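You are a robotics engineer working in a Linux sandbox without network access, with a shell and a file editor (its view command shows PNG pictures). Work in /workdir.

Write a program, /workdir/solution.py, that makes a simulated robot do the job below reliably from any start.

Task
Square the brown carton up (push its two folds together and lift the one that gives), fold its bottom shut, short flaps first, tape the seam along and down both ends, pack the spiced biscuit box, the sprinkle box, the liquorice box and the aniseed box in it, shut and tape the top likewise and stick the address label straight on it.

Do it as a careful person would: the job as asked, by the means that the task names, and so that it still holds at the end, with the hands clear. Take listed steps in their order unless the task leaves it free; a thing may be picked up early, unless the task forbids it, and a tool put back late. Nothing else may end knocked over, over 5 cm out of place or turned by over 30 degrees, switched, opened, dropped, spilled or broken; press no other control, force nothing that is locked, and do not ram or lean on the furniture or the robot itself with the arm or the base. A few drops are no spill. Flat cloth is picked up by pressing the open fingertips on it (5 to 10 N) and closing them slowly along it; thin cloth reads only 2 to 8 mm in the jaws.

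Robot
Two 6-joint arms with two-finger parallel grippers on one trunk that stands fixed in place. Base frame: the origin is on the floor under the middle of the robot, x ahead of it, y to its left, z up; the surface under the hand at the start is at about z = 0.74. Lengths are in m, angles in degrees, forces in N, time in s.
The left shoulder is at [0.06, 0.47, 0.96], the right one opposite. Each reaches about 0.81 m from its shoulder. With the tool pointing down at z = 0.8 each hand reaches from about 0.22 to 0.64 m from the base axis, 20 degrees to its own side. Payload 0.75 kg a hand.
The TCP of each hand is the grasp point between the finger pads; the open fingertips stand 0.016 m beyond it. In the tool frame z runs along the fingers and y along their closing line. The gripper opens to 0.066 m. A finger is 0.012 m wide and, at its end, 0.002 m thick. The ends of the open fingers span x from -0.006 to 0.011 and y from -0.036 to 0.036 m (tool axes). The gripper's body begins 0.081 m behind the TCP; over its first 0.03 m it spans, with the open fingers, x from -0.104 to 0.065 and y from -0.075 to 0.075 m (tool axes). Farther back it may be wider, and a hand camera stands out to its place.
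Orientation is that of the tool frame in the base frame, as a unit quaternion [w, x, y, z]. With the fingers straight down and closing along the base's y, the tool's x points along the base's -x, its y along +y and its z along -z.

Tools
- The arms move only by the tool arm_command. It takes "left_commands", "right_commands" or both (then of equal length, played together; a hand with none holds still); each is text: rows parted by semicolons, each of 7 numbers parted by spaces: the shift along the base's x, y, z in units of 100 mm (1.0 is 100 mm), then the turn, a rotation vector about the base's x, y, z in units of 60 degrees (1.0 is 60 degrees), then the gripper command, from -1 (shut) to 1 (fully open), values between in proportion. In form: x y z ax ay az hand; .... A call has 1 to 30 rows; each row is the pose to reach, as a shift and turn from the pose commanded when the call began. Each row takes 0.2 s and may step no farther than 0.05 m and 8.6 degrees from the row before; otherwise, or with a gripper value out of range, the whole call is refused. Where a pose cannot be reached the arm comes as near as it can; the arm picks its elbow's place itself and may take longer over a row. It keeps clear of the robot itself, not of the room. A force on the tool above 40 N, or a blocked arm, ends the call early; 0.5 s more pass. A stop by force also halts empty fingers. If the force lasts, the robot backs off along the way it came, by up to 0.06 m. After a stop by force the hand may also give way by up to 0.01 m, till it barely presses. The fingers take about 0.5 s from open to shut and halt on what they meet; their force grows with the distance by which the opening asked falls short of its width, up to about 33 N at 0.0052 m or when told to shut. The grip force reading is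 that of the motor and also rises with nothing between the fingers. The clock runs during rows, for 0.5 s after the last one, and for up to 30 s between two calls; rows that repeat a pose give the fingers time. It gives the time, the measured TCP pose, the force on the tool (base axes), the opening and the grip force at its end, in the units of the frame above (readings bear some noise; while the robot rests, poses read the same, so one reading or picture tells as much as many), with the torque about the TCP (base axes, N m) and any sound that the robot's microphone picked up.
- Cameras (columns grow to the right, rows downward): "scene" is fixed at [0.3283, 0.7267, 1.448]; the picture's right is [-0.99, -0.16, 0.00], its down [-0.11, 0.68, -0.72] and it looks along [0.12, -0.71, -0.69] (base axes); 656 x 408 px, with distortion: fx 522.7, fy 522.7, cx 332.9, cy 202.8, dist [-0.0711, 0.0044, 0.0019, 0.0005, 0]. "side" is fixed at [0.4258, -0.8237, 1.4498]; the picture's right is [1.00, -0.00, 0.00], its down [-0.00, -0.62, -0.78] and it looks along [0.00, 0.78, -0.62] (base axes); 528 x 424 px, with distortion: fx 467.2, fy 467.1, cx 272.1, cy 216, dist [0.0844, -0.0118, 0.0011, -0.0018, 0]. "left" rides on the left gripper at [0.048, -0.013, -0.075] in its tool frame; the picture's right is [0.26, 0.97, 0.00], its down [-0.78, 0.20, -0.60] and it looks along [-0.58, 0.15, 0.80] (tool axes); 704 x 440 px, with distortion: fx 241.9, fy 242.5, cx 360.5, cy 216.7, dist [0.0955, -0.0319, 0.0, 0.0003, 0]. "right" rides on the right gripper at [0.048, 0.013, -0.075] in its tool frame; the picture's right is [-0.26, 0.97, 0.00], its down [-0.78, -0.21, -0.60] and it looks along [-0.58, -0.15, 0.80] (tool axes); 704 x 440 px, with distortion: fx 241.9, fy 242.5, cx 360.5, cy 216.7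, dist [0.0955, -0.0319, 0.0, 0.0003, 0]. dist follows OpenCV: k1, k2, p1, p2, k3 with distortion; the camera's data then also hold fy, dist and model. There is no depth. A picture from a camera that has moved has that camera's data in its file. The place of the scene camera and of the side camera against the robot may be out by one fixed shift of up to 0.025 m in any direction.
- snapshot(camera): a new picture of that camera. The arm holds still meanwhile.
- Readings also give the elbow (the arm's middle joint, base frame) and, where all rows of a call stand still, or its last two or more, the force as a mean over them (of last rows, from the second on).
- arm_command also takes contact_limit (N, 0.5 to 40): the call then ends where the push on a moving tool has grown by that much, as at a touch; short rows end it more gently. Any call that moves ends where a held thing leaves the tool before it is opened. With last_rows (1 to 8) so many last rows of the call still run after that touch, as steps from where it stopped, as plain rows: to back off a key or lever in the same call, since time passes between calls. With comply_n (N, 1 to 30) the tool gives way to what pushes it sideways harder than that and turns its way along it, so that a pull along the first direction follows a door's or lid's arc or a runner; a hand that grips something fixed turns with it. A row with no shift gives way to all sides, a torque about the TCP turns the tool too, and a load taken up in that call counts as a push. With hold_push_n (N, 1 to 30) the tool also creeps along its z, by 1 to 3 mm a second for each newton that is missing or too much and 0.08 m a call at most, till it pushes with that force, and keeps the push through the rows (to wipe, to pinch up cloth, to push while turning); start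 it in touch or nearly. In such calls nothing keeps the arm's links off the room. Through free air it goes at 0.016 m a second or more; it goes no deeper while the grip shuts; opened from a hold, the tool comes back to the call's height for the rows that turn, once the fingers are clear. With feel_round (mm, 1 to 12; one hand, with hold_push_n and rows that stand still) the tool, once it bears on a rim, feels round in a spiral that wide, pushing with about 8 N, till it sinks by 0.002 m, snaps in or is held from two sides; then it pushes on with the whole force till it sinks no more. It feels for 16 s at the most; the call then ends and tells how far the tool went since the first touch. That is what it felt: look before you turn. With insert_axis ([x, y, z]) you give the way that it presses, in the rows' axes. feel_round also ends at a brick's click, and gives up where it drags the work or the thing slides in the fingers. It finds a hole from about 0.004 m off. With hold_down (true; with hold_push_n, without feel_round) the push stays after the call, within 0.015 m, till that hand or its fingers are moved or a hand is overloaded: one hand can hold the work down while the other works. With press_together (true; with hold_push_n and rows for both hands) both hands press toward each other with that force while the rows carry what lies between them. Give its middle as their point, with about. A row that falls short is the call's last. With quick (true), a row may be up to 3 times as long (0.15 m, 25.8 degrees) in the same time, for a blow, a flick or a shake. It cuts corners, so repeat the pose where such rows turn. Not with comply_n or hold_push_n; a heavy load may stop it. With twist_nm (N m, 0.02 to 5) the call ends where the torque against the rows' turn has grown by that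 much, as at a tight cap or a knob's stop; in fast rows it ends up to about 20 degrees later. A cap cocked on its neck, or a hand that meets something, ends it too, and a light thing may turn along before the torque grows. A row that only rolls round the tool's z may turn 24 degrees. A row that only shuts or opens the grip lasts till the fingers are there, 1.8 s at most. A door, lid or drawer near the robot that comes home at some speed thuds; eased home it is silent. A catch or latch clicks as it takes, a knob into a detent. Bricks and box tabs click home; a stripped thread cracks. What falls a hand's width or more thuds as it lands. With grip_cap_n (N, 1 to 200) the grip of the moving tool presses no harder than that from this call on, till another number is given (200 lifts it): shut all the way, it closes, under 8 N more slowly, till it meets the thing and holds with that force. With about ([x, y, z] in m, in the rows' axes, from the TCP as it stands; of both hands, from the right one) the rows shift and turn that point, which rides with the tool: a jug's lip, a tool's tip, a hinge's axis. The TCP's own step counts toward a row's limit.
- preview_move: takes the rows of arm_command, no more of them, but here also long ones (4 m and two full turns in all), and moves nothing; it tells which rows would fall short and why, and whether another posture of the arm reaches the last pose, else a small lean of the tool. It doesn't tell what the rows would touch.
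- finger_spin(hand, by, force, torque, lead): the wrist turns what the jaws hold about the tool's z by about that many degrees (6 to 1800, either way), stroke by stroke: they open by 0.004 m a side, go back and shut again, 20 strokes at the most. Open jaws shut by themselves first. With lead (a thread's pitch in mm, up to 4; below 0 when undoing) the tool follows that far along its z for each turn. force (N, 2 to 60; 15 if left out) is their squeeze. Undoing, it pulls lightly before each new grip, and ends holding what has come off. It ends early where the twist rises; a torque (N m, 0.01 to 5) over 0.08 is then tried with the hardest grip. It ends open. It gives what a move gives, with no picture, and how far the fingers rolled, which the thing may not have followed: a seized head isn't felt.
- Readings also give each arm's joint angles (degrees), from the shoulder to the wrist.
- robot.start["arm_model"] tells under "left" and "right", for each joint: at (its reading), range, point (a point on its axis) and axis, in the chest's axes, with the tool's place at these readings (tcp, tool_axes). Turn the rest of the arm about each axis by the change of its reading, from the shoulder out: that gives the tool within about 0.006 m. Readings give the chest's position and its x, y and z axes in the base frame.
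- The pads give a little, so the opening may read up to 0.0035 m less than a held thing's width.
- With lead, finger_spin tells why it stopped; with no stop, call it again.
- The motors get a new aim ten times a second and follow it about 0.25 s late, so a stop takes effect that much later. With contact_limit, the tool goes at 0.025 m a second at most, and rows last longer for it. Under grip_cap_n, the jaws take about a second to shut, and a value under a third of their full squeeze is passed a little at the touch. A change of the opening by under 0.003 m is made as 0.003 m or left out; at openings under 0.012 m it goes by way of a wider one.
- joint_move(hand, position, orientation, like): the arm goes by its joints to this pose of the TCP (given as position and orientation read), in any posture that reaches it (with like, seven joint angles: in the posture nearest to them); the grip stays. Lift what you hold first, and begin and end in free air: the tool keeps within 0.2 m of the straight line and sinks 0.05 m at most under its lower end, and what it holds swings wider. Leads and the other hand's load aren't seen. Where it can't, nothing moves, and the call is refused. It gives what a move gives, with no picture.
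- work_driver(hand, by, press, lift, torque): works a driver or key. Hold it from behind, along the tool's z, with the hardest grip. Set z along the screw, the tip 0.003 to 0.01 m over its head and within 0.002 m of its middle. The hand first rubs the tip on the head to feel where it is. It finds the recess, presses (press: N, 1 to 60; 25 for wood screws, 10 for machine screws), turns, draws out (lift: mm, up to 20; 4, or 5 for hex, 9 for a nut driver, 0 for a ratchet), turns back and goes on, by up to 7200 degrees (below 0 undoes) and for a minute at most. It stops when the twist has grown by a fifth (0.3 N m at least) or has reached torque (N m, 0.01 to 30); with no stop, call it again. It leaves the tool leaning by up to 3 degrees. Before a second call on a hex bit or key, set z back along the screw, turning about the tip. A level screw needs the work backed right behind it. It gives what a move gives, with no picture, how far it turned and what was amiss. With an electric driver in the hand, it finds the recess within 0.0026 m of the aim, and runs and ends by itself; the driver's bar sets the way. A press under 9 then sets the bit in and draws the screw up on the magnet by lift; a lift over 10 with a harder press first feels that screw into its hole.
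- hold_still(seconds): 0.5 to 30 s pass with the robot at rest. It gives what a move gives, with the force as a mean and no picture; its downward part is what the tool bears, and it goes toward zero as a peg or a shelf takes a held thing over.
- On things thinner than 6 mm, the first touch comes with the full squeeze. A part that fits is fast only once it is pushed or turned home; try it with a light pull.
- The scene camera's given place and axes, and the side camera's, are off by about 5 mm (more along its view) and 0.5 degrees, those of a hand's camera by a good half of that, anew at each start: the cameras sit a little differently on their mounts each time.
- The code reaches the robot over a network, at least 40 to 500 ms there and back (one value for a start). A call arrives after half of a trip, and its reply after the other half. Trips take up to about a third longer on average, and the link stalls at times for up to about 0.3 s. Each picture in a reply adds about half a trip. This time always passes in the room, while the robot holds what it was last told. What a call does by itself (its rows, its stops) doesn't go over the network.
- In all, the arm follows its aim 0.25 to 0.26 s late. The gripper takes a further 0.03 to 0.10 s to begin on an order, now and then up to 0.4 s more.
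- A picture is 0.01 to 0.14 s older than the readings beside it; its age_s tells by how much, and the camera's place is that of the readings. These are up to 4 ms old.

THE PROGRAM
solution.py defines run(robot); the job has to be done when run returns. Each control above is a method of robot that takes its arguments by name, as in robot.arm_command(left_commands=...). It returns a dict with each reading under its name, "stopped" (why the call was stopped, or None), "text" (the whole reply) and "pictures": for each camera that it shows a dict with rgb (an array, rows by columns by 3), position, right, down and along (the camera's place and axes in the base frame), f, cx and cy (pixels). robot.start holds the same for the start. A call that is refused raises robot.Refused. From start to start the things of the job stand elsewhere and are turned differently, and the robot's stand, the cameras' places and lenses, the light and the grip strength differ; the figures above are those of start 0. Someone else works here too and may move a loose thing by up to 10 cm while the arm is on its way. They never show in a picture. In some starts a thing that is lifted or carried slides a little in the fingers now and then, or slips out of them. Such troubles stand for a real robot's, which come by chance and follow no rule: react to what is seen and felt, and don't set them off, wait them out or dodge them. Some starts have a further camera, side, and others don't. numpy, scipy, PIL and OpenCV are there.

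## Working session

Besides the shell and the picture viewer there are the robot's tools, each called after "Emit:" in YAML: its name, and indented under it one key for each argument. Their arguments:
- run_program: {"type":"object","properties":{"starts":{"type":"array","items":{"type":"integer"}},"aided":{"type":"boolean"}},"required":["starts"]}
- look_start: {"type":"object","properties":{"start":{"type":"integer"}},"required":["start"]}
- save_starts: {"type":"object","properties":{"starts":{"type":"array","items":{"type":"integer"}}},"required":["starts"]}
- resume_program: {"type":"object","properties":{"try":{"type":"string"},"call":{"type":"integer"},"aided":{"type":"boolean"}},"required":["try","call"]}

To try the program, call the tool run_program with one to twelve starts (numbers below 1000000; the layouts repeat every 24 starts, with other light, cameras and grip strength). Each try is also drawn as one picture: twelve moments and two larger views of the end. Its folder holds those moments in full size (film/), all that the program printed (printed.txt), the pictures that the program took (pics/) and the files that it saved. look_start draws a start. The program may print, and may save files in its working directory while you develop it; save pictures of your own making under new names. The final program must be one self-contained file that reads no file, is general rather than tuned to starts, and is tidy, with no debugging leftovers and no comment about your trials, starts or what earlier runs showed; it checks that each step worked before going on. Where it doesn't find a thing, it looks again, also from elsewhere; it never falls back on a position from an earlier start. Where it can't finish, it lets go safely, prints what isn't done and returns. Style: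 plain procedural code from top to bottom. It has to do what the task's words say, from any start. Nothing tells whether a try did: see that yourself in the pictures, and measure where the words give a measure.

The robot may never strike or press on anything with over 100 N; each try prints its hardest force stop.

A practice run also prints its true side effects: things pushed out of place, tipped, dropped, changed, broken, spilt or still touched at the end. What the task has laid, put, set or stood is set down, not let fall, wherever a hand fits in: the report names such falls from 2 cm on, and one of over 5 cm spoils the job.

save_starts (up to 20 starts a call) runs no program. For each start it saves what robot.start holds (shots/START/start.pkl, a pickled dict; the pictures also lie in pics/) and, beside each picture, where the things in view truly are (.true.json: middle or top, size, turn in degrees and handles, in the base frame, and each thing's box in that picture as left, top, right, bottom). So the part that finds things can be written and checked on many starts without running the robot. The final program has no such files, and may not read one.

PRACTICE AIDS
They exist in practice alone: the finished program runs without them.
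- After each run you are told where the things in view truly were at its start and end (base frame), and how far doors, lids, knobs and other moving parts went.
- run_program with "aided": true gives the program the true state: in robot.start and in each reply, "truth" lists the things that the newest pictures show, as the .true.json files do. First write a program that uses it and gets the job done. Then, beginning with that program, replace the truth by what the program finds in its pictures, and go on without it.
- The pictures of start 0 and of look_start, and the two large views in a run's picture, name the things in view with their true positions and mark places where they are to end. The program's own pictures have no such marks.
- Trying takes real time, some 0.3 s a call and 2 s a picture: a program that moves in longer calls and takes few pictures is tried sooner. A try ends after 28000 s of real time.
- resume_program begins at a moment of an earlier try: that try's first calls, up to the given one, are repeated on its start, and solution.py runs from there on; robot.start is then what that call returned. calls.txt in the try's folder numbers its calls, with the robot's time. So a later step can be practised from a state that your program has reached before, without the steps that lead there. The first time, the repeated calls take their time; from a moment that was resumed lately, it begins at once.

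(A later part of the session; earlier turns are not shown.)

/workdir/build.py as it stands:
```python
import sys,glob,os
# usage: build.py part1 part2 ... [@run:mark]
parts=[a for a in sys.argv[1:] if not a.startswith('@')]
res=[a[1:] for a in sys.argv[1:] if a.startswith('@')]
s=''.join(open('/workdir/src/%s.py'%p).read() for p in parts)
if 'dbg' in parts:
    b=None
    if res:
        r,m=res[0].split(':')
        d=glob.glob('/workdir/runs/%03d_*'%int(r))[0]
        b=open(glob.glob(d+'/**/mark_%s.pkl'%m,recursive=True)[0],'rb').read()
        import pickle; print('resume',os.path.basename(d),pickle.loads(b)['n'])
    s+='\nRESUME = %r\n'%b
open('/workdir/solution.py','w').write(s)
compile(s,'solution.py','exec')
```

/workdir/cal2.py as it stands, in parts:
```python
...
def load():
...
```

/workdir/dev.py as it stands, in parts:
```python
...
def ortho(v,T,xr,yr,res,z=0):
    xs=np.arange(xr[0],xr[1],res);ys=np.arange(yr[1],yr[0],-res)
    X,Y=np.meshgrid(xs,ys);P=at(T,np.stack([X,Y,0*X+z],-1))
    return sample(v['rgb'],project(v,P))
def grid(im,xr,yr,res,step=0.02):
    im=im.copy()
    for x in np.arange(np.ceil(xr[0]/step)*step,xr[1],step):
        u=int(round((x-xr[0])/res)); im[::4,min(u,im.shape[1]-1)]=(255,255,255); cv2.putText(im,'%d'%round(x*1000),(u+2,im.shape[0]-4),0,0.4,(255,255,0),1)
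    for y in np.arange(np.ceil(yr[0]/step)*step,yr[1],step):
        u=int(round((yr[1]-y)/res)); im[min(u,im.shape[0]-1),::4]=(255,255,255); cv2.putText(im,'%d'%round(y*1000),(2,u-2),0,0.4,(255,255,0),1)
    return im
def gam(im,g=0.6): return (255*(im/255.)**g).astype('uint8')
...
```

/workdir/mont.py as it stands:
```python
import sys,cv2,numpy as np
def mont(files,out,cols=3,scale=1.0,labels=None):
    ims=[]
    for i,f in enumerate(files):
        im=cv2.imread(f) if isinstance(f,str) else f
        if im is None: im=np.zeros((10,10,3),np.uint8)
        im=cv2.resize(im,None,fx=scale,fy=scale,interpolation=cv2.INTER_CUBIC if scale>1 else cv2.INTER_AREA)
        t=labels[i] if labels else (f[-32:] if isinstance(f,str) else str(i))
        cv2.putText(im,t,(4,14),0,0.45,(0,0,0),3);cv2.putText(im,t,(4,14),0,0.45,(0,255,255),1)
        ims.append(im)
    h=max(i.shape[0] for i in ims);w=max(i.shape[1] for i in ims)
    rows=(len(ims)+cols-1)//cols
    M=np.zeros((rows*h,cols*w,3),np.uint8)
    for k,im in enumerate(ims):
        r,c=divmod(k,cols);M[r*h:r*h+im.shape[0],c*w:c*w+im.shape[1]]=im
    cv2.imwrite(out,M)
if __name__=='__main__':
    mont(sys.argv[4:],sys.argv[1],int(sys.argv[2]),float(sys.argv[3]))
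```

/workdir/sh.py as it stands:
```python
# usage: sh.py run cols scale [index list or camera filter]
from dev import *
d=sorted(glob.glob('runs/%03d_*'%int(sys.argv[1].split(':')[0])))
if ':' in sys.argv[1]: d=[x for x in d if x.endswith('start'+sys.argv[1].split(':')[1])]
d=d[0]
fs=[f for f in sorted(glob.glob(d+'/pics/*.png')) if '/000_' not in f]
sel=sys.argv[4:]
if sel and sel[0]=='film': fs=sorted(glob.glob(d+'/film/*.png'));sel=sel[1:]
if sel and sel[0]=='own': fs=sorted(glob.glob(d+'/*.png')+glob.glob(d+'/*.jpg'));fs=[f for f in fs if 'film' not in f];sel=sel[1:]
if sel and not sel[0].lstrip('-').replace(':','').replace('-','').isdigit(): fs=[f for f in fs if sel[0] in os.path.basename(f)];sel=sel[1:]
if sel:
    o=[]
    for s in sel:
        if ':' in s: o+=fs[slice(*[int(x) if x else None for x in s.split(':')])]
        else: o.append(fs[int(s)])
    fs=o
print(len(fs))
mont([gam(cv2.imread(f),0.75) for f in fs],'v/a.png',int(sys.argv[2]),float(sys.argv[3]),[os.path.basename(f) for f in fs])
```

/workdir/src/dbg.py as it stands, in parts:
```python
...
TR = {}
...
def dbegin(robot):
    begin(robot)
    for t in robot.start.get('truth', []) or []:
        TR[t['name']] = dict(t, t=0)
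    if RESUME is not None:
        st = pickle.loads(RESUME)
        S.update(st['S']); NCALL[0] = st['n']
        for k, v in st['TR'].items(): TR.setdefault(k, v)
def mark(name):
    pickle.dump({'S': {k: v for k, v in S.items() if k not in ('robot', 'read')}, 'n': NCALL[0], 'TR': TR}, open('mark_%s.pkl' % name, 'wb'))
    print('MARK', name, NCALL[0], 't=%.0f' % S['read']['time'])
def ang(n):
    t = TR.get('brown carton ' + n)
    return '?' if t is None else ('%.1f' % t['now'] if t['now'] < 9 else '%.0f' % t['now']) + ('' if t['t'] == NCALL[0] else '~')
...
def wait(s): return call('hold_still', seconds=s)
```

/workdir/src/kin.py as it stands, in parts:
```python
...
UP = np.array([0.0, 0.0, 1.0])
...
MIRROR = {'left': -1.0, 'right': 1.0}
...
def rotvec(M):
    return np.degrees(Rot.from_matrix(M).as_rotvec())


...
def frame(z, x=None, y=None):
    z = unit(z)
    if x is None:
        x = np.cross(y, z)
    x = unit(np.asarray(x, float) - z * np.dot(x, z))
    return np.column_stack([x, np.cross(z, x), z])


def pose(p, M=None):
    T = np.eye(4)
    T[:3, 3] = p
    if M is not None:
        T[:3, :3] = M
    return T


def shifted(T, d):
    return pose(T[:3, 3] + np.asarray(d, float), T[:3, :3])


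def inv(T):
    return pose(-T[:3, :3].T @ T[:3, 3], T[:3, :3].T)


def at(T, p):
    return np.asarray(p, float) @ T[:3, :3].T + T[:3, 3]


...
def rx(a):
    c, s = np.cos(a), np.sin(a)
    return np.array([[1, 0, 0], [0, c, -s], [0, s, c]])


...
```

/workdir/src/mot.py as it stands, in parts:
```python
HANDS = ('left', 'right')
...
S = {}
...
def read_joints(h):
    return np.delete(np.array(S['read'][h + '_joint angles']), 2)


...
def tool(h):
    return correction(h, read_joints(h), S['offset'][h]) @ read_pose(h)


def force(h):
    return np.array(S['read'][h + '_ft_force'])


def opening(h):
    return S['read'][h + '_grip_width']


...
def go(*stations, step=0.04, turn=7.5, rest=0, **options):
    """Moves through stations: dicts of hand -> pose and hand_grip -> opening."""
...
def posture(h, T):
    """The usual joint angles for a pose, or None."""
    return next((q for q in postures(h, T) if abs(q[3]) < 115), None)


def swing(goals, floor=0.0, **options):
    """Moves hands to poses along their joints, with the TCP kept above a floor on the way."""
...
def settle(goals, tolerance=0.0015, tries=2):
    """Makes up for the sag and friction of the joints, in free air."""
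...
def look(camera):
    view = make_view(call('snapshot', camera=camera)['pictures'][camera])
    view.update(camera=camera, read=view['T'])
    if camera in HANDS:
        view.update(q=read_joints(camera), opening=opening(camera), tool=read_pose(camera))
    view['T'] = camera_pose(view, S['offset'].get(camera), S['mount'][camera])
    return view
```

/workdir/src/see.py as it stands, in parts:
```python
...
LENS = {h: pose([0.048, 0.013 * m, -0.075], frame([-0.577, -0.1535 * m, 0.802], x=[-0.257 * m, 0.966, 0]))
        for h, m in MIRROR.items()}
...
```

Emit:
resume_program:
  try: "019_start18"
  call: 27
  aided: true

```text
start 18: the program ran to its end; ended at 87 s after 22 calls; force stops 0; side effects: none; picture: runs/023_start18/film.png
truly, at the start (base frame, m): brown carton middle [0.45, 0.035, 0.742], turned -90.0 degrees; spiced biscuit box middle [0.371, 0.256, 0.76], turned 163.0 degrees; brown carton inside top [0.405, 0.035, 0.828], turned -90.0 degrees; sprinkle box middle [0.468, 0.392, 0.76], turned 17.0 degrees; liquorice box middle [0.609, 0.355, 0.755], turned 0.0 degrees; aniseed box middle [0.637, 0.107, 0.756], turned -41.0 degrees; address label middle [0.665, -0.32, 0.815], turned -90.0 degrees; brown carton front bottom flap middle [0.356, 0.035, 0.742], turned to 0.0 degrees (shut 90.0, open 0.0); brown carton back bottom flap middle [0.356, -0.135, 0.752], turned to 0.0 degrees (shut 90.0, open 0.0); brown carton left bottom flap middle [0.36, 0.07, 0.749], turned to 0.0 degrees (shut 90.0, open 0.0); brown carton right bottom flap middle [0.36, -0.17, 0.745], turned to -0.0 degrees (shut 90.0, open 0.0); brown carton back wall middle [0.45, -0.135, 0.752], turned to 178.0 degrees (shut 90.0, open 0.0);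 brown carton left wall middle [0.45, 0.07, 0.749], turned to 2.0 degrees (shut 90.0, open 0.0); brown carton right wall middle [0.45, -0.17, 0.745], turned to 2.0 degrees (shut 90.0, open 0.0); brown carton left top flap middle [0.54, 0.07, 0.749], turned to 0.0 degrees (shut 90.0, open 0.0); brown carton front top flap middle [0.544, 0.035, 0.742], turned to 0.0 degrees (shut 90.0, open 0.0)
truly, at the end (base frame, m): brown carton middle [0.45, 0.025, 0.742], turned -89.0 degrees; spiced biscuit box middle [0.371, 0.256, 0.76], turned 163.0 degrees; brown carton inside top [0.405, 0.024, 0.828], turned -89.0 degrees; sprinkle box middle [0.468, 0.392, 0.76], turned 17.0 degrees; liquorice box middle [0.609, 0.355, 0.755], turned 0.0 degrees; aniseed box middle [0.637, 0.107, 0.756], turned -41.0 degrees; address label middle [0.665, -0.32, 0.815], turned -90.0 degrees; brown carton left wall middle [0.449, 0.06, 0.749], turned to 2.0 degrees (shut 90.0, open 0.0); brown carton left top flap middle [0.539, 0.062, 0.748], turned to 0.3 degrees (shut 90.0, open 0.0); brown carton left bottom flap middle [0.359, 0.059, 0.748], turned to 0.3 degrees (shut 90.0, open 0.0); brown carton front top flap middle [0.544, 0.027, 0.742], turned to 0.0 degrees (shut 90.0, open 0.0); brown carton right wall middle [0.454, -0.18, 0.745], turned to 2.0 degrees (shut 90.0, open 0.0); brown carton front bottom flap middle [0.356, 0.023, 0.742], turned to 0.1 degrees (shut 90.0, open 0.0); brown carton back wall middle [0.453, -0.145, 0.752], turned to 178.0 degrees (shut 90.0, open 0.0); blue tape gun middle [0.459, -0.393, 0.769], turned -10.0 degrees; brown carton right bottom flap middle [0.364, -0.181, 0.745], turned to -0.0 degrees (shut 90.0, open 0.0)
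truly, parts that move: brown carton front bottom flap turns from 90 (shut) to 0 (open) degrees: 0 at the start, 0 to 0.1 on the way, 0.1 at the end; brown carton back bottom flap turns from 90 (shut) to 0 (open) degrees: 0 at the start, 0 to 0.4 on the way, 0.4 at the end; brown carton left bottom flap turns from 90 (shut) to 0 (open) degrees: 0 at the start, 0 to 0.3 on the way, 0.3 at the end; brown carton right bottom flap turns from 90 (shut) to 0 (open) degrees: -0 at the start, -0 to -0 on the way, -0 at the end; brown carton back wall turns from 90 (shut) to 0 (open) degrees: 178 at the start, 178 to 178 on the way, 178 at the end; brown carton left wall turns from 90 (shut) to 0 (open) degrees: 2 at the start, 2 to 2 on the way, 2 at the end; brown carton right wall turns from 90 (shut) to 0 (open) degrees: 2 at the start, 2 to 2 on the way, 2 at the end; brown carton left top flap turns from 90 (shut) to 0 (open) degrees: 0 at the start, 0 to 0.3 on the way, 0.3 at the end
[ 0.4822 -0.4331  0.9114] [-5.2559 18.2628 97.765  26.2943 64.4191 68.2348]
[ 0.5428 -0.5232  0.81  ] [-26.9483  60.6718  67.3362  63.9319  94.0987  34.9358]
[ 0.4269 -0.5089  0.8258] [-33.21    38.6437 109.9946  64.0201  79.8076  11.357 ]
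[ 0.5574 -0.4646  0.8615] [-8.4902 32.5949 85.0163 29.3771 58.7114 61.223 ]
down l [  3 128   5] F[-9  8 10] r [  -1 -298    3] F[0 3 3] w 2.0 0 [0.45, 0.035, 0.742]
push l [ 13 122   5] F[-4 14 10] r [   2 -287    2] F[-11 -12   7] w 2.0 0 [0.451, 0.038, 0.742]
5 l [ 14 122   5] F[-4 12 10] r [   4 -287    3] F[ -2 -11  -2] w 2.0 0 [0.453, 0.038, 0.742]
10 l [ 14 122   5] F[-4 12 11] r [   4 -287   16] F[ -1 -10  -3] w 2.0 2 [0.453, 0.038, 0.746]
20 l [ 14 122   5] F[-4 12 10] r [   7 -284   46] F[ -1 -10  -3] w 2.0 6 [0.454, 0.039, 0.755]
30 l [ 14 122   5] F[-4 13 10] r [   7 -280   75] F[ -1 -10  -2] w 2.0 10 [0.454, 0.04, 0.763]
40 l [ 14 122   5] F[-4 13 11] r [  12 -275   98] F[ -1 -13  -1] w 2.0 13 [0.455, 0.041, 0.77]
50 l [ 15 122   5] F[-5 12  9] r [  19 -270  120] F[ -3 -20   2] w 2.0 17 [0.458, 0.043, 0.776]
MARK half 45 t=80
rel l [ 14 121   5] F[-2  9  9] r [  -1 -291  123] F[ 6  3 -1] w 2.0 0 [0.453, 0.035, 0.742]
rel l [  7 110   5] F[-4  7  9] r [  -1 -292  123] F[ 5  4 -1] w 2.0 0 [0.45, 0.025, 0.742]
```

```bash
cd /workdir; python3 sh.py 23 2 1.35 -6:
```

```text
5
```

View /workdir/v/a.png

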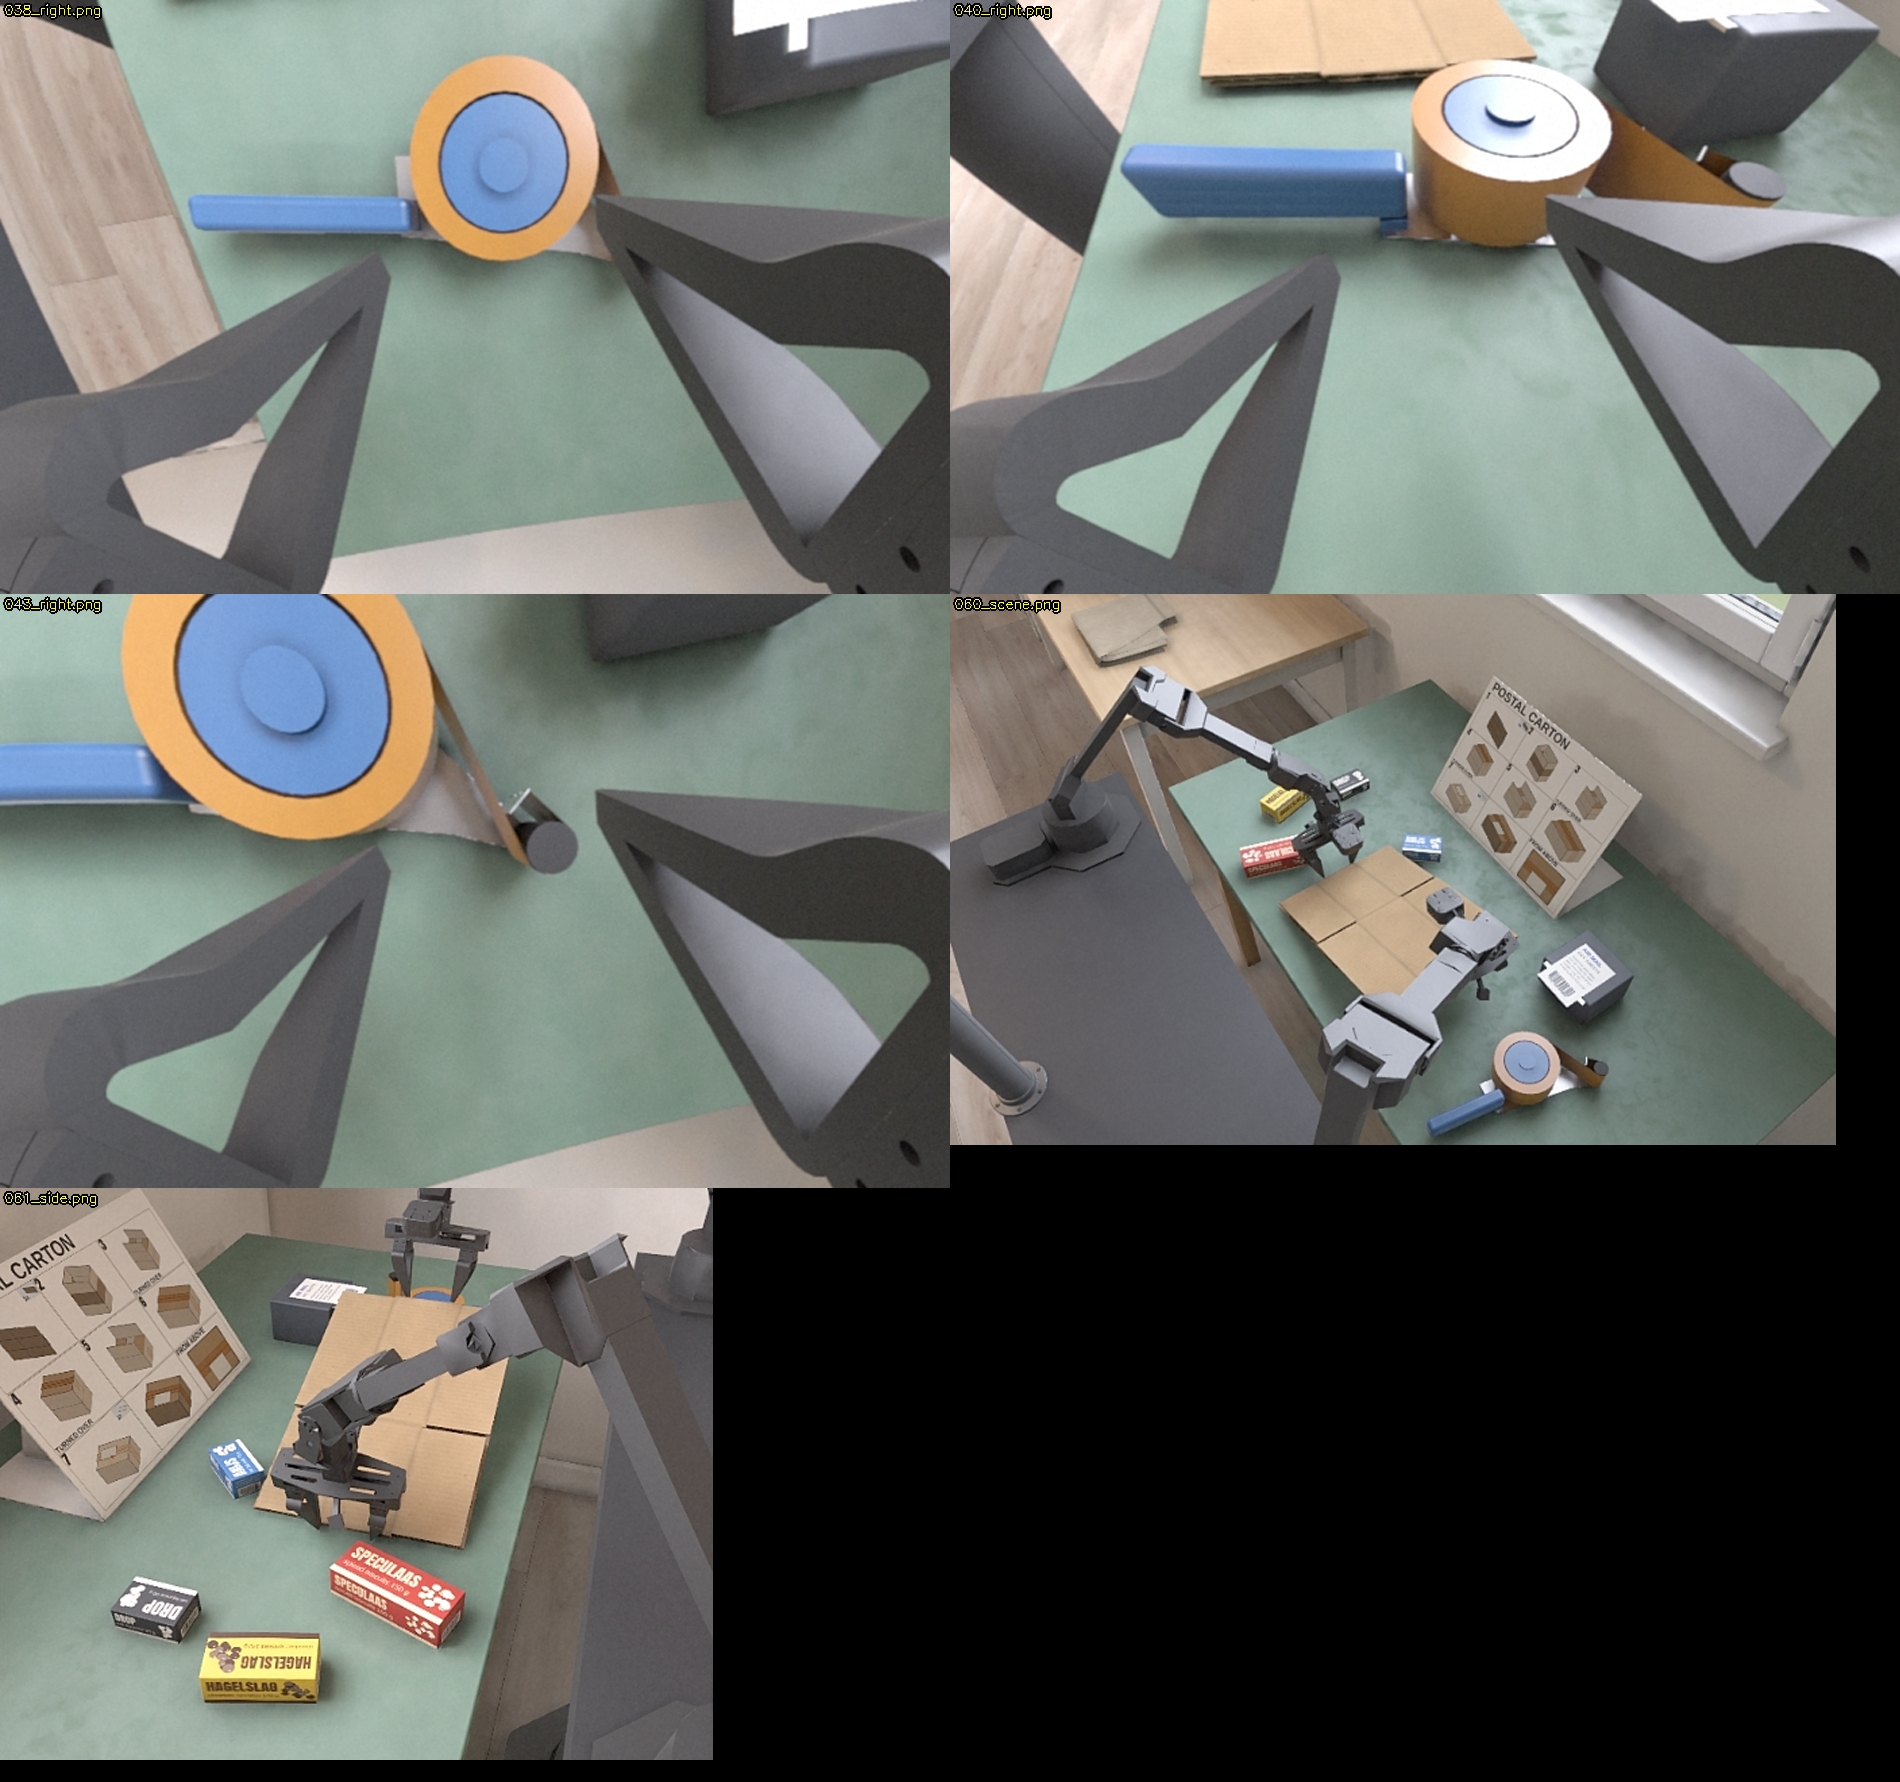

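```bash
cd /workdir; python3 - <<'E'
s=open('src/dbg.py').read()
s+='''
LOG=[]
_play=play
def play(rows,**o):
    ok=_play(rows,**o)
    if ok:
        for h in rows: LOG.append((h,S['q'][h]-S['offset'][h][:6],S['lead'][h].copy(),read_joints(h),force(h),S['read']['time'],S['sent'][h].copy()))
    return ok
def dump(): pickle.dump(LOG,open('log.pkl','wb'))
'''
open('src/dbg.py','w').write(s)
E
cat > src/e1.py <<'E'

def Z(h,a): return [0,MIRROR[h]*np.sin(np.radians(a)),-np.cos(np.radians(a))]
def run(robot):
    dbegin(robot)
    C=S['C'];tipp=np.array([-0.004,0,0.016])
    def tp(h,p,a=15):
        M=frame(Z(h,a),x=[0,-MIRROR[h],0]);return C@pose(np.array(p)-M@tipp,M)
    y0={'left':0.12,'right':-0.29};sg={'left':-1,'right':1}
    swing({h:tp(h,[0,y0[h]-sg[h]*0.01,0.1]) for h in HANDS},floor=0.9)
    g={h:tp(h,[0,y0[h]-sg[h]*0.006,0.005]) for h in HANDS}
    go(g,step=0.015);settle(g)
    def show(n): print(n,*['%s %s F%s'%(h[0],(at(inv(C),at(tool(h),tipp))*1000).round().astype(int),force(h).round().astype(int)) for h in HANDS],'w',ang('left wall'),TR['brown carton']['tilt'],TR['brown carton']['centre'])
    go({'left':shifted(S['aim']['left'],[0,0,-0.014])},step=0.003,rest=2);show('down')
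    go({'left':shifted(S['aim']['left'],[0,-0.01,0]),'right':tp('right',[0,-0.26,0.003])},step=0.003);show('push')
    for th,ex in ((5,0.035),(10,0.035),(20,0.02),(30,0.012),(40,0.008),(50,0.006)):
        t=np.radians(th)
        go({'right':tp('right',[0,-0.12-0.17*np.cos(t)+ex,0.17*np.sin(t)-0.004])},step=0.006);show(th)
    mark('half')
    look('scene');look('side')
    go({'right':shifted(S['aim']['right'],[0,-0.07,0])},step=0.01);show('rel');wait(3);show('rel')
E
python3 build.py kin cam mot see dbg start e1 @19:cal
```

```text
resume 019_start18 27
```

Emit:
resume_program:
  try: "019_start18"
  call: 27
  aided: true

```text
start 18: the program ran to its end; ended at 73 s after 16 calls; force stops 0; side effects: none; picture: runs/024_start18/film.png
truly, at the start (base frame, m): brown carton middle [0.45, 0.035, 0.742], turned -90.0 degrees; spiced biscuit box middle [0.371, 0.256, 0.76], turned 163.0 degrees; brown carton inside top [0.405, 0.035, 0.828], turned -90.0 degrees; sprinkle box middle [0.468, 0.392, 0.76], turned 17.0 degrees; liquorice box middle [0.609, 0.355, 0.755], turned 0.0 degrees; aniseed box middle [0.637, 0.107, 0.756], turned -41.0 degrees; address label middle [0.665, -0.32, 0.815], turned -90.0 degrees; brown carton front bottom flap middle [0.356, 0.035, 0.742], turned to 0.0 degrees (shut 90.0, open 0.0); brown carton back bottom flap middle [0.356, -0.135, 0.752], turned to 0.0 degrees (shut 90.0, open 0.0); brown carton left bottom flap middle [0.36, 0.07, 0.749], turned to 0.0 degrees (shut 90.0, open 0.0); brown carton right bottom flap middle [0.36, -0.17, 0.745], turned to -0.0 degrees (shut 90.0, open 0.0); brown carton back wall middle [0.45, -0.135, 0.752], turned to 178.0 degrees (shut 90.0, open 0.0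); brown carton left wall middle [0.45, 0.07, 0.749], turned to 2.0 degrees (shut 90.0, open 0.0); brown carton right wall middle [0.45, -0.17, 0.745], turned to 2.0 degrees (shut 90.0, open 0.0); brown carton left top flap middle [0.54, 0.07, 0.749], turned to 0.0 degrees (shut 90.0, open 0.0); brown carton front top flap middle [0.544, 0.035, 0.742], turned to 0.0 degrees (shut 90.0, open 0.0)
truly, at the end (base frame, m): brown carton middle [0.455, 0.038, 0.742], turned -91.0 degrees; spiced biscuit box middle [0.371, 0.256, 0.76], turned 163.0 degrees; brown carton inside top [0.41, 0.039, 0.829], turned -91.0 degrees; sprinkle box middle [0.468, 0.392, 0.76], turned 17.0 degrees; liquorice box middle [0.609, 0.355, 0.755], turned 0.0 degrees; aniseed box middle [0.639, 0.107, 0.756], turned -42.0 degrees; address label middle [0.665, -0.32, 0.815], turned -90.0 degrees; brown carton left wall middle [0.455, 0.073, 0.749], turned to 2.0 degrees (shut 90.0, open 0.0); brown carton left top flap middle [0.545, 0.072, 0.748], turned to 0.3 degrees (shut 90.0, open 0.0); brown carton left bottom flap middle [0.365, 0.074, 0.748], turned to 0.3 degrees (shut 90.0, open 0.0); brown carton front top flap middle [0.549, 0.037, 0.742], turned to -0.0 degrees (shut 90.0, open 0.0); brown carton front bottom flap middle [0.361, 0.039, 0.742], turned to -0.0 degrees (shut 90.0, open 0.0); brown carton right wall middle [0.452, -0.167, 0.745], turned to 2.0 degrees (shut 90.0, open 0.0); blue tape gun middle [0.459, -0.393, 0.769], turned -10.0 degrees; brown carton back wall middle [0.453, -0.132, 0.752], turned to 178.0 degrees (shut 90.0, open 0.0); brown carton right bottom flap middle [0.363, -0.166, 0.745], turned to -0.1 degrees (shut 90.0, open 0.0)
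truly, parts that move: brown carton front bottom flap turns from 90 (shut) to 0 (open) degrees: 0 at the start, 0 to 0 on the way, -0 at the end; brown carton back bottom flap turns from 90 (shut) to 0 (open) degrees: 0 at the start, 0 to 0 on the way, 0 at the end; brown carton left bottom flap turns from 90 (shut) to 0 (open) degrees: 0 at the start, 0 to 0.3 on the way, 0.3 at the end; brown carton right bottom flap turns from 90 (shut) to 0 (open) degrees: -0 at the start, -0.1 to -0 on the way, -0.1 at the end; brown carton back wall turns from 90 (shut) to 0 (open) degrees: 178 at the start, 178 to 178 on the way, 178 at the end; brown carton left wall turns from 90 (shut) to 0 (open) degrees: 2 at the start, 2 to 2 on the way, 2 at the end; brown carton right wall turns from 90 (shut) to 0 (open) degrees: 2 at the start, 2 to 2 on the way, 2 at the end; brown carton left top flap turns from 90 (shut) to 0 (open) degrees: 0 at the start, 0 to 0.3 on the way, 0.3 at the end
down l [ -1 124   5] F[-10   9  23] r [  -1 -296    4] F[-1  0  0] w 2.0 0 [0.45, 0.035, 0.742]
push l [ 12 123   6] F[-5 13 18] r [   7 -287    2] F[ -8 -16   7] w 2.0 0 [0.455, 0.04, 0.742]
5 l [ 13 124   6] F[-4 11 19] r [   9 -285    5] F[ -2 -13  -2] w 2.0 0 [0.457, 0.041, 0.742]
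10 l [ 13 124   5] F[-5 11 19] r [   8 -284   16] F[  0 -13  -4] w 2.0 2 [0.457, 0.041, 0.746]
20 l [ 13 124   5] F[-3 11 18] r [   7 -281   48] F[ 5 -5 -2] w 2.0 6 [0.457, 0.042, 0.755]
30 l [ 13 124   5] F[-3 10 18] r [   6 -277   74] F[ -1 -10  -3] w 2.0 10 [0.457, 0.043, 0.763]
40 l [ 13 125   5] F[-4 12 19] r [  10 -273   99] F[ -2 -12  -1] w 2.0 14 [0.458, 0.044, 0.77]
50 l [ 14 125   5] F[-4 12 18] r [  18 -268  120] F[ -4 -18   1] w 2.0 17 [0.46, 0.046, 0.776]
MARK half 39 t=66
rel l [ 13 124   5] F[-4 10 17] r [   0 -293  123] F[ 5  3 -1] w 2.0 0 [0.455, 0.038, 0.742]
rel l [ 13 124   5] F[-4 11 18] r [  -1 -293  124] F[ 4  3 -1] w 2.0 0 [0.455, 0.038, 0.742]
```

```bash
cd /workdir; cat > src/e1.py <<'E'

def run(robot):
    dbegin(robot);out=[]
    P=np.array([0.36,0.03,0.9])
    for xd,grip in (([-1,0,0],0.066),([0,-1,0],0.066),([0,-1,0],0.0)):
        for dist,dz in ((0.3,0.07),(0.17,0.0)):
            T=pose(P+[0,-dist,dz],frame([0,1,0],x=[0,0,1])@rx(np.radians(-12)))@inv(LENS['right'])
            for r in ([1,0,0],[0,0,1],[0,0,-1],[-1,0,0]):
                T=pose(P+[0,-dist,dz],frame([0,1,0],x=r)@rx(np.radians(-14)))@inv(LENS['right'])
                q=posture('right',T)
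                if q is not None and T[2,2]<0: break
            swing({'left':pose(P,frame(-UP,x=xd)),'right':T},floor=0.88);go({'left_grip':grip},rest=3)
            v=look('right');out.append((v,tool('left'),opening('left')))
    pickle.dump(out,open('f.pkl','wb'))
E
python3 build.py kin cam mot see dbg start e1 @19:cal
```

```text
resume 019_start18 27
```

Emit:
resume_program:
  try: "019_start18"
  call: 27
  aided: false

```text
start 18: the program ran to its end; ended at 70 s after 18 calls; force stops 0; side effects: none; picture: runs/025_start18/film.png
truly, at the start (base frame, m): brown carton middle [0.45, 0.035, 0.742], turned -90.0 degrees; spiced biscuit box middle [0.371, 0.256, 0.76], turned 163.0 degrees; brown carton inside top [0.405, 0.035, 0.828], turned -90.0 degrees; sprinkle box middle [0.468, 0.392, 0.76], turned 17.0 degrees; liquorice box middle [0.609, 0.355, 0.755], turned 0.0 degrees; aniseed box middle [0.637, 0.107, 0.756], turned -41.0 degrees; address label middle [0.665, -0.32, 0.815], turned -90.0 degrees; brown carton front bottom flap middle [0.356, 0.035, 0.742], turned to 0.0 degrees (shut 90.0, open 0.0); brown carton back bottom flap middle [0.356, -0.135, 0.752], turned to 0.0 degrees (shut 90.0, open 0.0); brown carton left bottom flap middle [0.36, 0.07, 0.749], turned to 0.0 degrees (shut 90.0, open 0.0); brown carton right bottom flap middle [0.36, -0.17, 0.745], turned to -0.0 degrees (shut 90.0, open 0.0); brown carton back wall middle [0.45, -0.135, 0.752], turned to 178.0 degrees (shut 90.0, open 0.0); brown carton left wall middle [0.45, 0.07, 0.749], turned to 2.0 degrees (shut 90.0, open 0.0); brown carton right wall middle [0.45, -0.17, 0.745], turned to 2.0 degrees (shut 90.0, open 0.0); brown carton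 left top flap middle [0.54, 0.07, 0.749], turned to 0.0 degrees (shut 90.0, open 0.0); brown carton front top flap middle [0.544, 0.035, 0.742], turned to 0.0 degrees (shut 90.0, open 0.0)
truly, at the end (base frame, m): brown carton middle [0.45, 0.035, 0.742], turned -90.0 degrees; spiced biscuit box middle [0.371, 0.256, 0.76], turned 163.0 degrees; brown carton inside top [0.405, 0.035, 0.828], turned -90.0 degrees; sprinkle box middle [0.468, 0.392, 0.76], turned 17.0 degrees; liquorice box middle [0.609, 0.355, 0.755], turned 0.0 degrees; aniseed box middle [0.637, 0.107, 0.756], turned -41.0 degrees; address label middle [0.665, -0.32, 0.815], turned -90.0 degrees; brown carton left bottom flap middle [0.36, 0.07, 0.749], turned to 0.0 degrees (shut 90.0, open 0.0); brown carton front bottom flap middle [0.356, 0.035, 0.742], turned to 0.0 degrees (shut 90.0, open 0.0); brown carton back bottom flap middle [0.356, -0.135, 0.752], turned to 0.0 degrees (shut 90.0, open 0.0); brown carton left wall middle [0.45, 0.07, 0.749], turned to 2.0 degrees (shut 90.0, open 0.0); brown carton back wall middle [0.45, -0.135, 0.752], turned to 178.0 degrees (shut 90.0, open 0.0); brown carton right wall middle [0.45, -0.17, 0.745], turned to 2.0 degrees (shut 90.0, open 0.0); brown carton left top flap middle [0.54, 0.07, 0.749], turned to 0.0 degrees (shut 90.0, open 0.0); brown carton back top flap middle [0.544, -0.135, 0.752], turned to 0.0 degrees (shut 90.0, open 0.0); brown carton front top flap middle [0.544, 0.035, 0.742], turned to 0.0 degrees (shut 90.0, open 0.0)
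truly, parts that move: brown carton front bottom flap turns from 90 (shut) to 0 (open) degrees: 0 at the start, 0 to 0 on the way, 0 at the end; brown carton back bottom flap turns from 90 (shut) to 0 (open) degrees: 0 at the start, 0 to 0 on the way, 0 at the end; brown carton left bottom flap turns from 90 (shut) to 0 (open) degrees: 0 at the start, 0 to 0 on the way, 0 at the end; brown carton right bottom flap turns from 90 (shut) to 0 (open) degrees: -0 at the start, -0 to -0 on the way, -0 at the end; brown carton back wall turns from 90 (shut) to 0 (open) degrees: 178 at the start, 178 to 178 on the way, 178 at the end; brown carton left wall turns from 90 (shut) to 0 (open) degrees: 2 at the start, 2 to 2 on the way, 2 at the end; brown carton right wall turns from 90 (shut) to 0 (open) degrees: 2 at the start, 2 to 2 on the way, 2 at the end; brown carton left top flap turns from 90 (shut) to 0 (open) degrees: 0 at the start, 0 to 0 on the way, 0 at the end
```

```bash
cd /workdir; python3 - <<'E'
from dev import *
O=pickle.load(open('runs/025_start18/f.pkl','rb'));ims=[]
for k,(v,T,w) in enumerate(O):
    if k<2: Pl=T@pose([0,0,0],np.column_stack([[1,0,0],[0,0,-1],[0,1,0]]));z=np.sign(at(inv(Pl),v['T'][:3,3])[2])*(0.034 if k%2 else 0)
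    else: Pl=T@pose([0,0,0],np.column_stack([[0,1,0],[0,0,-1],[-1,0,0]]));z=0
    xr,yr,res,st=((-0.06,0.06),(-0.03,0.09),0.0002,0.01) if k%2 else ((-0.135,0.135),(-0.04,0.23),0.00045,0.02)
    ims.append(grid(gam(ortho(v,Pl,xr,yr,res,z),0.55),xr,yr,res,st)[:,:,::-1].copy())
mont([ims[i] for i in (0,2,4,1,3,5)],'v/a.png',3,1.0)
E
```

```text
(no output)
```

View /workdir/v/a.png

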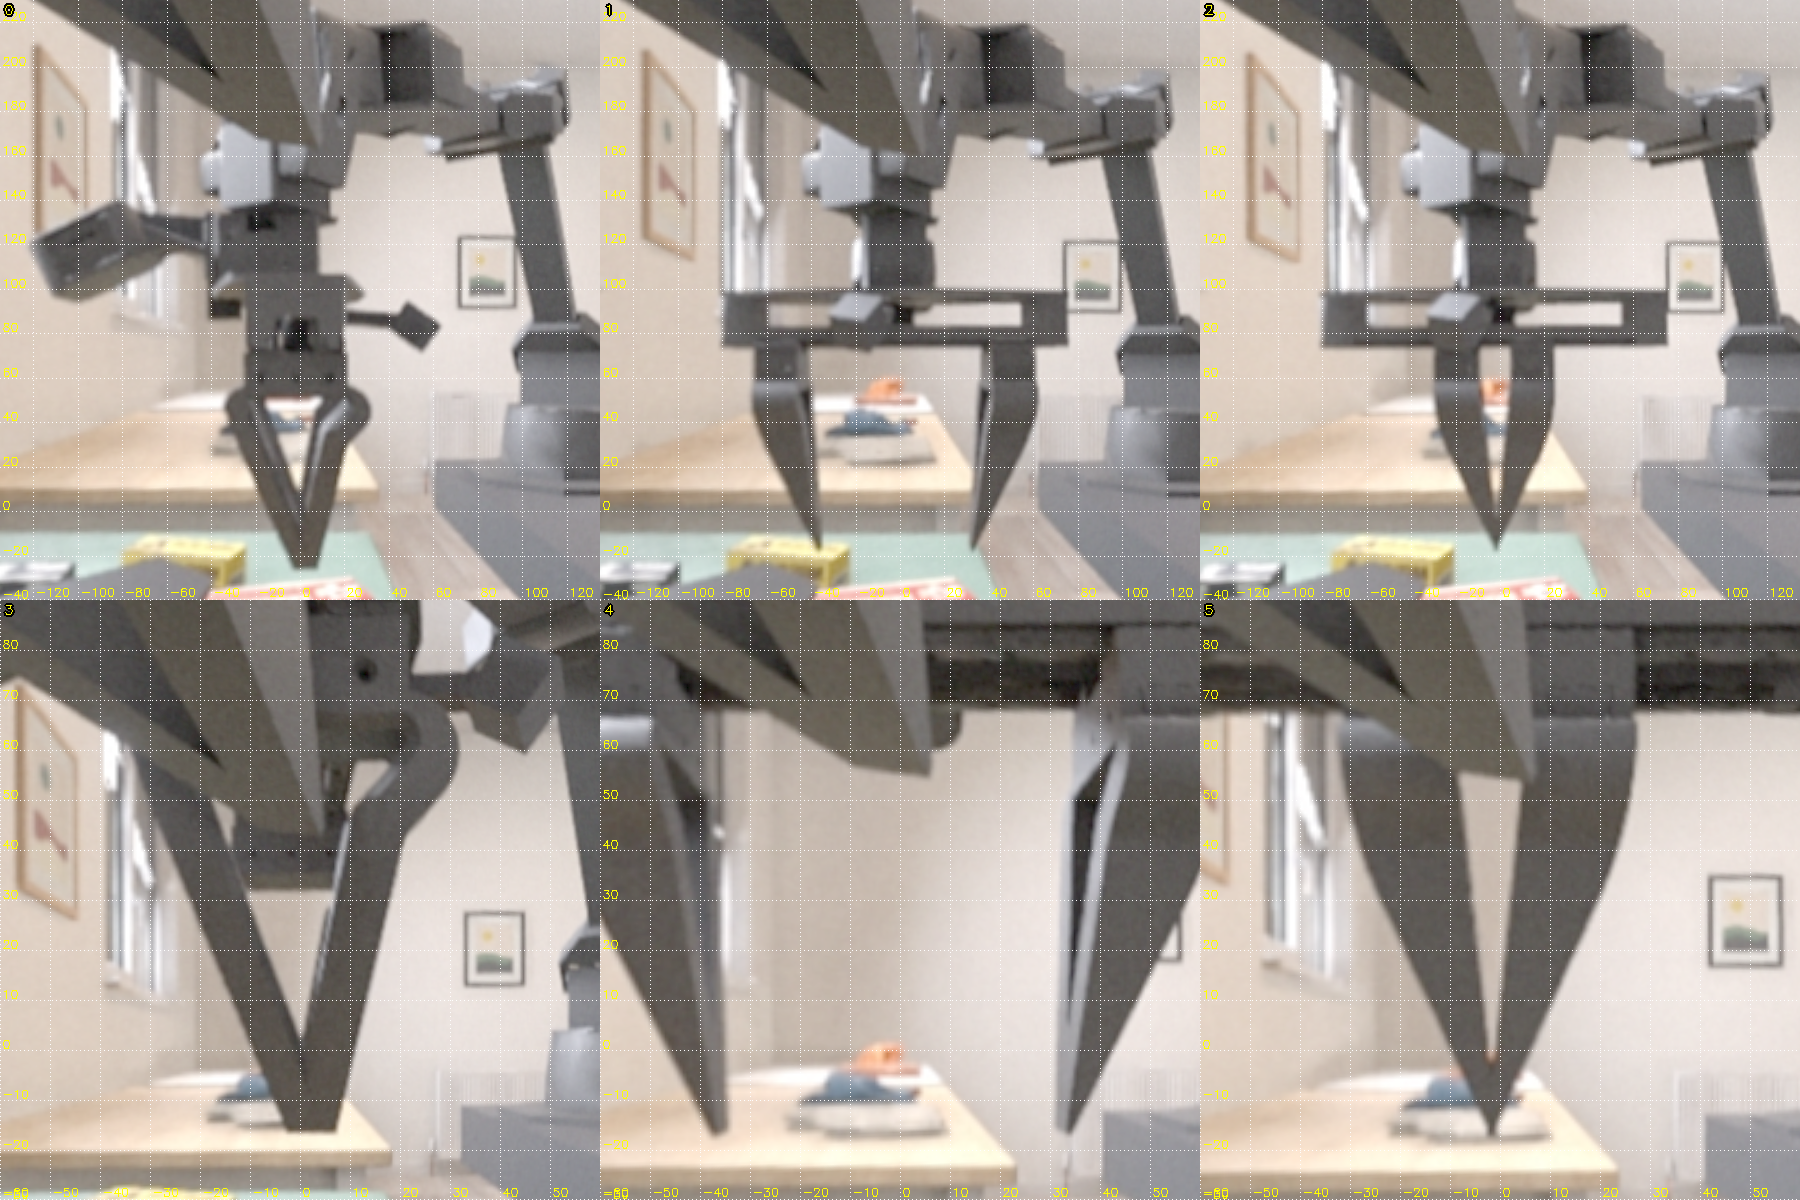

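```bash
cd /workdir; cat >> src/mot.py <<'E'


def steer(goals, free=None, gain=0.7, limit=0.004, **options):
    """One step that moves each hand's aim by what it is off its goal; a free direction is left as it is."""
    station = {}
    for h, T in goals.items():
        miss = T[:3, 3] - tool(h)[:3, 3]
        if free is not None:
            miss -= free * (miss @ free)
        turn = np.clip(rotvec(T[:3, :3] @ tool(h)[:3, :3].T) * gain, -3, 3)
        A = S['aim'][h]
        station[h] = pose(A[:3, 3] + np.clip(gain * miss, -limit, limit), cv2.Rodrigues(np.radians(turn))[0] @ A[:3, :3])
    return station
E
cat > src/e1.py <<'E'

def Z(h,a): return [0,MIRROR[h]*np.sin(np.radians(a)),-np.cos(np.radians(a))]
def run(robot):
    dbegin(robot)
    C=S['C'];tipp=np.array([-0.003,0,0.0165]);Y=C[:3,1]
    def tp(h,p,a=None):
        M=frame(Z(h,a or {'left':30,'right':18}[h]),x=[0,-MIRROR[h],0]);return C@pose(np.array(p)-M@tipp,M)
    y0={'left':0.12,'right':-0.29};sg={'left':-1,'right':1}
    swing({h:tp(h,[0,y0[h]-sg[h]*0.01,0.1]) for h in HANDS},floor=0.9)
    g={h:tp(h,[0,y0[h]-sg[h]*0.005,0.006]) for h in HANDS}
    go(dict(g,left_grip=0.03,right_grip=0.05),step=0.015);settle(g)
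    def show(n): print(n,*['%s %s F%s'%(h[0],(at(inv(C),at(tool(h),tipp))*1000).round().astype(int),force(h).round().astype(int)) for h in HANDS],'w',ang('left wall'),TR['brown carton']['tilt'],TR['brown carton']['centre'])
    go({'left':shifted(S['aim']['left'],[0,0,-0.005])},step=0.003,rest=2);show('down')
    for k in range(12):
        st=steer({'left':tp('left',[0,0.12,0.003]),'right':tp('right',[0,-0.29,0.005+min(0.016,max(0,k-2)*0.004)])},free=Y)
        go({h:shifted(T,Y*sg[h]*(0.006 if h=='right' else 0.004)) for h,T in st.items()},rest=1);show(k)
        if TR['brown carton left wall']['now']>4: break
    else: return
    mark('buckled')
    exl=at(inv(C),at(S['aim']['left'],tipp))[1];exr=at(inv(C),at(S['aim']['right'],tipp))[1]+0.29
    for th,f in ((12,1),(20,0.8),(30,0.5),(40,0.3),(50,0.2),(60,0.2)):
        t=np.radians(th)
        go({'left':tp('left',[0,0.122+f*(exl-0.122),0.002]),'right':tp('right',[0,-0.12-0.17*np.cos(t)+exr*f,0.17*np.sin(t)-0.004])},step=0.006);show(th)
    mark('half')
    look('scene');look('side')
    go({'right':shifted(S['aim']['right'],[0,-0.07,0])},step=0.01);show('rel');wait(3);show('rel')
    dump()
E
python3 build.py kin cam mot see dbg start e1 @19:cal
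```

```text
resume 019_start18 27
```

Emit:
resume_program:
  try: "019_start18"
  call: 27
  aided: true

```text
start 18: the program ran to its end; ended at 67 s after 17 calls; force stops 1, the hardest at 40 N; side effects: parcel right is still touched; parcel left is still touched; parcel back is still touched; picture: runs/026_start18/film.png
truly, at the start (base frame, m): brown carton middle [0.45, 0.035, 0.742], turned -90.0 degrees; spiced biscuit box middle [0.371, 0.256, 0.76], turned 163.0 degrees; brown carton inside top [0.405, 0.035, 0.828], turned -90.0 degrees; sprinkle box middle [0.468, 0.392, 0.76], turned 17.0 degrees; liquorice box middle [0.609, 0.355, 0.755], turned 0.0 degrees; aniseed box middle [0.637, 0.107, 0.756], turned -41.0 degrees; address label middle [0.665, -0.32, 0.815], turned -90.0 degrees; brown carton front bottom flap middle [0.356, 0.035, 0.742], turned to 0.0 degrees (shut 90.0, open 0.0); brown carton back bottom flap middle [0.356, -0.135, 0.752], turned to 0.0 degrees (shut 90.0, open 0.0); brown carton left bottom flap middle [0.36, 0.07, 0.749], turned to 0.0 degrees (shut 90.0, open 0.0); brown carton right bottom flap middle [0.36, -0.17, 0.745], turned to -0.0 degrees (shut 90.0, open 0.0); brown carton back wall middle [0.45, -0.135, 0.752], turned to 178.0 degrees (shut 90.0, open 0.0); brown carton left wall middle [0.45, 0.07, 0.749], turned to 2.0 degrees (shut 90.0, open 0.0); brown carton right wall middle [0.45, -0.17, 0.745], turned to 2.0 degrees (shut 90.0, open 0.0); brown carton left top flap middle [0.54, 0.07, 0.749], turned to 0.0 degrees (shut 90.0, open 0.0); brown carton front top flap middle [0.544, 0.035, 0.742], turned to 0.0 degrees (shut 90.0, open 0.0)
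truly, at the end (base frame, m): brown carton middle [0.455, 0.035, 0.747], turned -90.0 degrees; spiced biscuit box middle [0.371, 0.256, 0.76], turned 163.0 degrees; brown carton inside top [0.41, 0.038, 0.834], turned -90.0 degrees; sprinkle box middle [0.468, 0.392, 0.76], turned 17.0 degrees; liquorice box middle [0.609, 0.355, 0.755], turned 0.0 degrees; aniseed box middle [0.637, 0.107, 0.756], turned -41.0 degrees; address label middle [0.665, -0.32, 0.815], turned -90.0 degrees; brown carton right wall middle [0.456, -0.17, 0.759], turned to 2.0 degrees (shut 90.0, open 0.0); brown carton left wall middle [0.455, 0.07, 0.752], turned to 2.0 degrees (shut 90.0, open 0.0); brown carton left top flap middle [0.544, 0.071, 0.752], turned to 0.0 degrees (shut 90.0, open 0.0); brown carton back wall middle [0.456, -0.135, 0.765], turned to 178.0 degrees (shut 90.0, open 0.0); brown carton right bottom flap middle [0.366, -0.171, 0.759], turned to -0.0 degrees (shut 90.0, open 0.0); brown carton right top flap middle [0.546, -0.169, 0.759], turned to -0.0 degrees (shut 90.0, open 0.0); blue tape gun middle [0.459, -0.393, 0.769], turned -10.0 degrees; brown carton left bottom flap middle [0.365, 0.069, 0.752], turned to 0.0 degrees (shut 90.0, open 0.0); brown carton front top flap middle [0.549, 0.035, 0.747], turned to 0.0 degrees (shut 90.0, open 0.0)
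truly, parts that move: brown carton front bottom flap turns from 90 (shut) to 0 (open) degrees: 0 at the start, 0 to 0 on the way, 0 at the end; brown carton back bottom flap turns from 90 (shut) to 0 (open) degrees: 0 at the start, 0 to 0 on the way, 0 at the end; brown carton left bottom flap turns from 90 (shut) to 0 (open) degrees: 0 at the start, 0 to 0 on the way, 0 at the end; brown carton right bottom flap turns from 90 (shut) to 0 (open) degrees: -0 at the start, -0 to -0 on the way, -0 at the end; brown carton back wall turns from 90 (shut) to 0 (open) degrees: 178 at the start, 178 to 178 on the way, 178 at the end; brown carton left wall turns from 90 (shut) to 0 (open) degrees: 2 at the start, 2 to 2 on the way, 2 at the end; brown carton right wall turns from 90 (shut) to 0 (open) degrees: 2 at the start, 2 to 2 on the way, 2 at the end; brown carton left top flap turns from 90 (shut) to 0 (open) degrees: 0 at the start, 0 to 0 on the way, 0 at the end
down l [  3 126   7] F[-6  9 15] r [   1 -296    6] F[ 0 -1  0] w 2.0 0 [0.45, 0.035, 0.742]
0 l [  4 126   7] F[-10  13  19] r [   1 -291    7] F[-3 -2  1] w 2.0 0 [0.45, 0.035, 0.742]
1 l [  4 126   7] F[-14  17  25] r [   1 -287    6] F[-4 -3  2] w 2.0 0 [0.45, 0.039, 0.742]
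2 l [ 12 120   7] F[-3 11 20] r [   1 -289    2] F[-6 -8  3] w 2.0 0 [0.452, 0.036, 0.742]
3 l [ 12 118   7] F[-3 13 22] r [   1 -290    2] F[ -1 -10  -4] w 2.0 0 [0.452, 0.035, 0.742]
4 l [ 13 118   7] F[-4 15 25] r [   1 -291    3] F[  0 -11  -3] w 2.0 0 [0.452, 0.034, 0.742]
5 l [ 14 118   7] F[-3 18 29] r [   3 -291    6] F[  2 -14  -4] w 2.0 1 [0.453, 0.034, 0.743]
6 l [ 15 118   7] F[-3 22 31] r [   5 -291   10] F[  1 -17  -5] w 2.0 1 [0.453, 0.034, 0.744]
  STOP 40 stopped in row 2 (left hand): the force on the tool passed its limit at 40 N (the readings are from after the stop); the commanded pose is now the measured one
7 l [ 18 118   8] F[ 4 -2 -1] r [   5 -291   13] F[-1 -1  0] w 2.0 1 [0.454, 0.034, 0.745]
8 l [ 17 119   8] F[-3  5  0] r [   9 -290   20] F[ 2 -2 -3] w 2.0 2 [0.455, 0.035, 0.747]
9 l [ 19 117   9] F[-1  5  4] r [   5 -290   21] F[-3 -6 -1] w 2.0 3 [0.454, 0.034, 0.747]
10 l [ 19 117   9] F[-5  9  5] r [   5 -290   21] F[-2 -8 -1] w 2.0 3 [0.455, 0.035, 0.747]
11 l [ 19 117   9] F[-6 13 11] r [   6 -290   21] F[  2 -11   0] w 2.0 3 [0.455, 0.035, 0.747]
```

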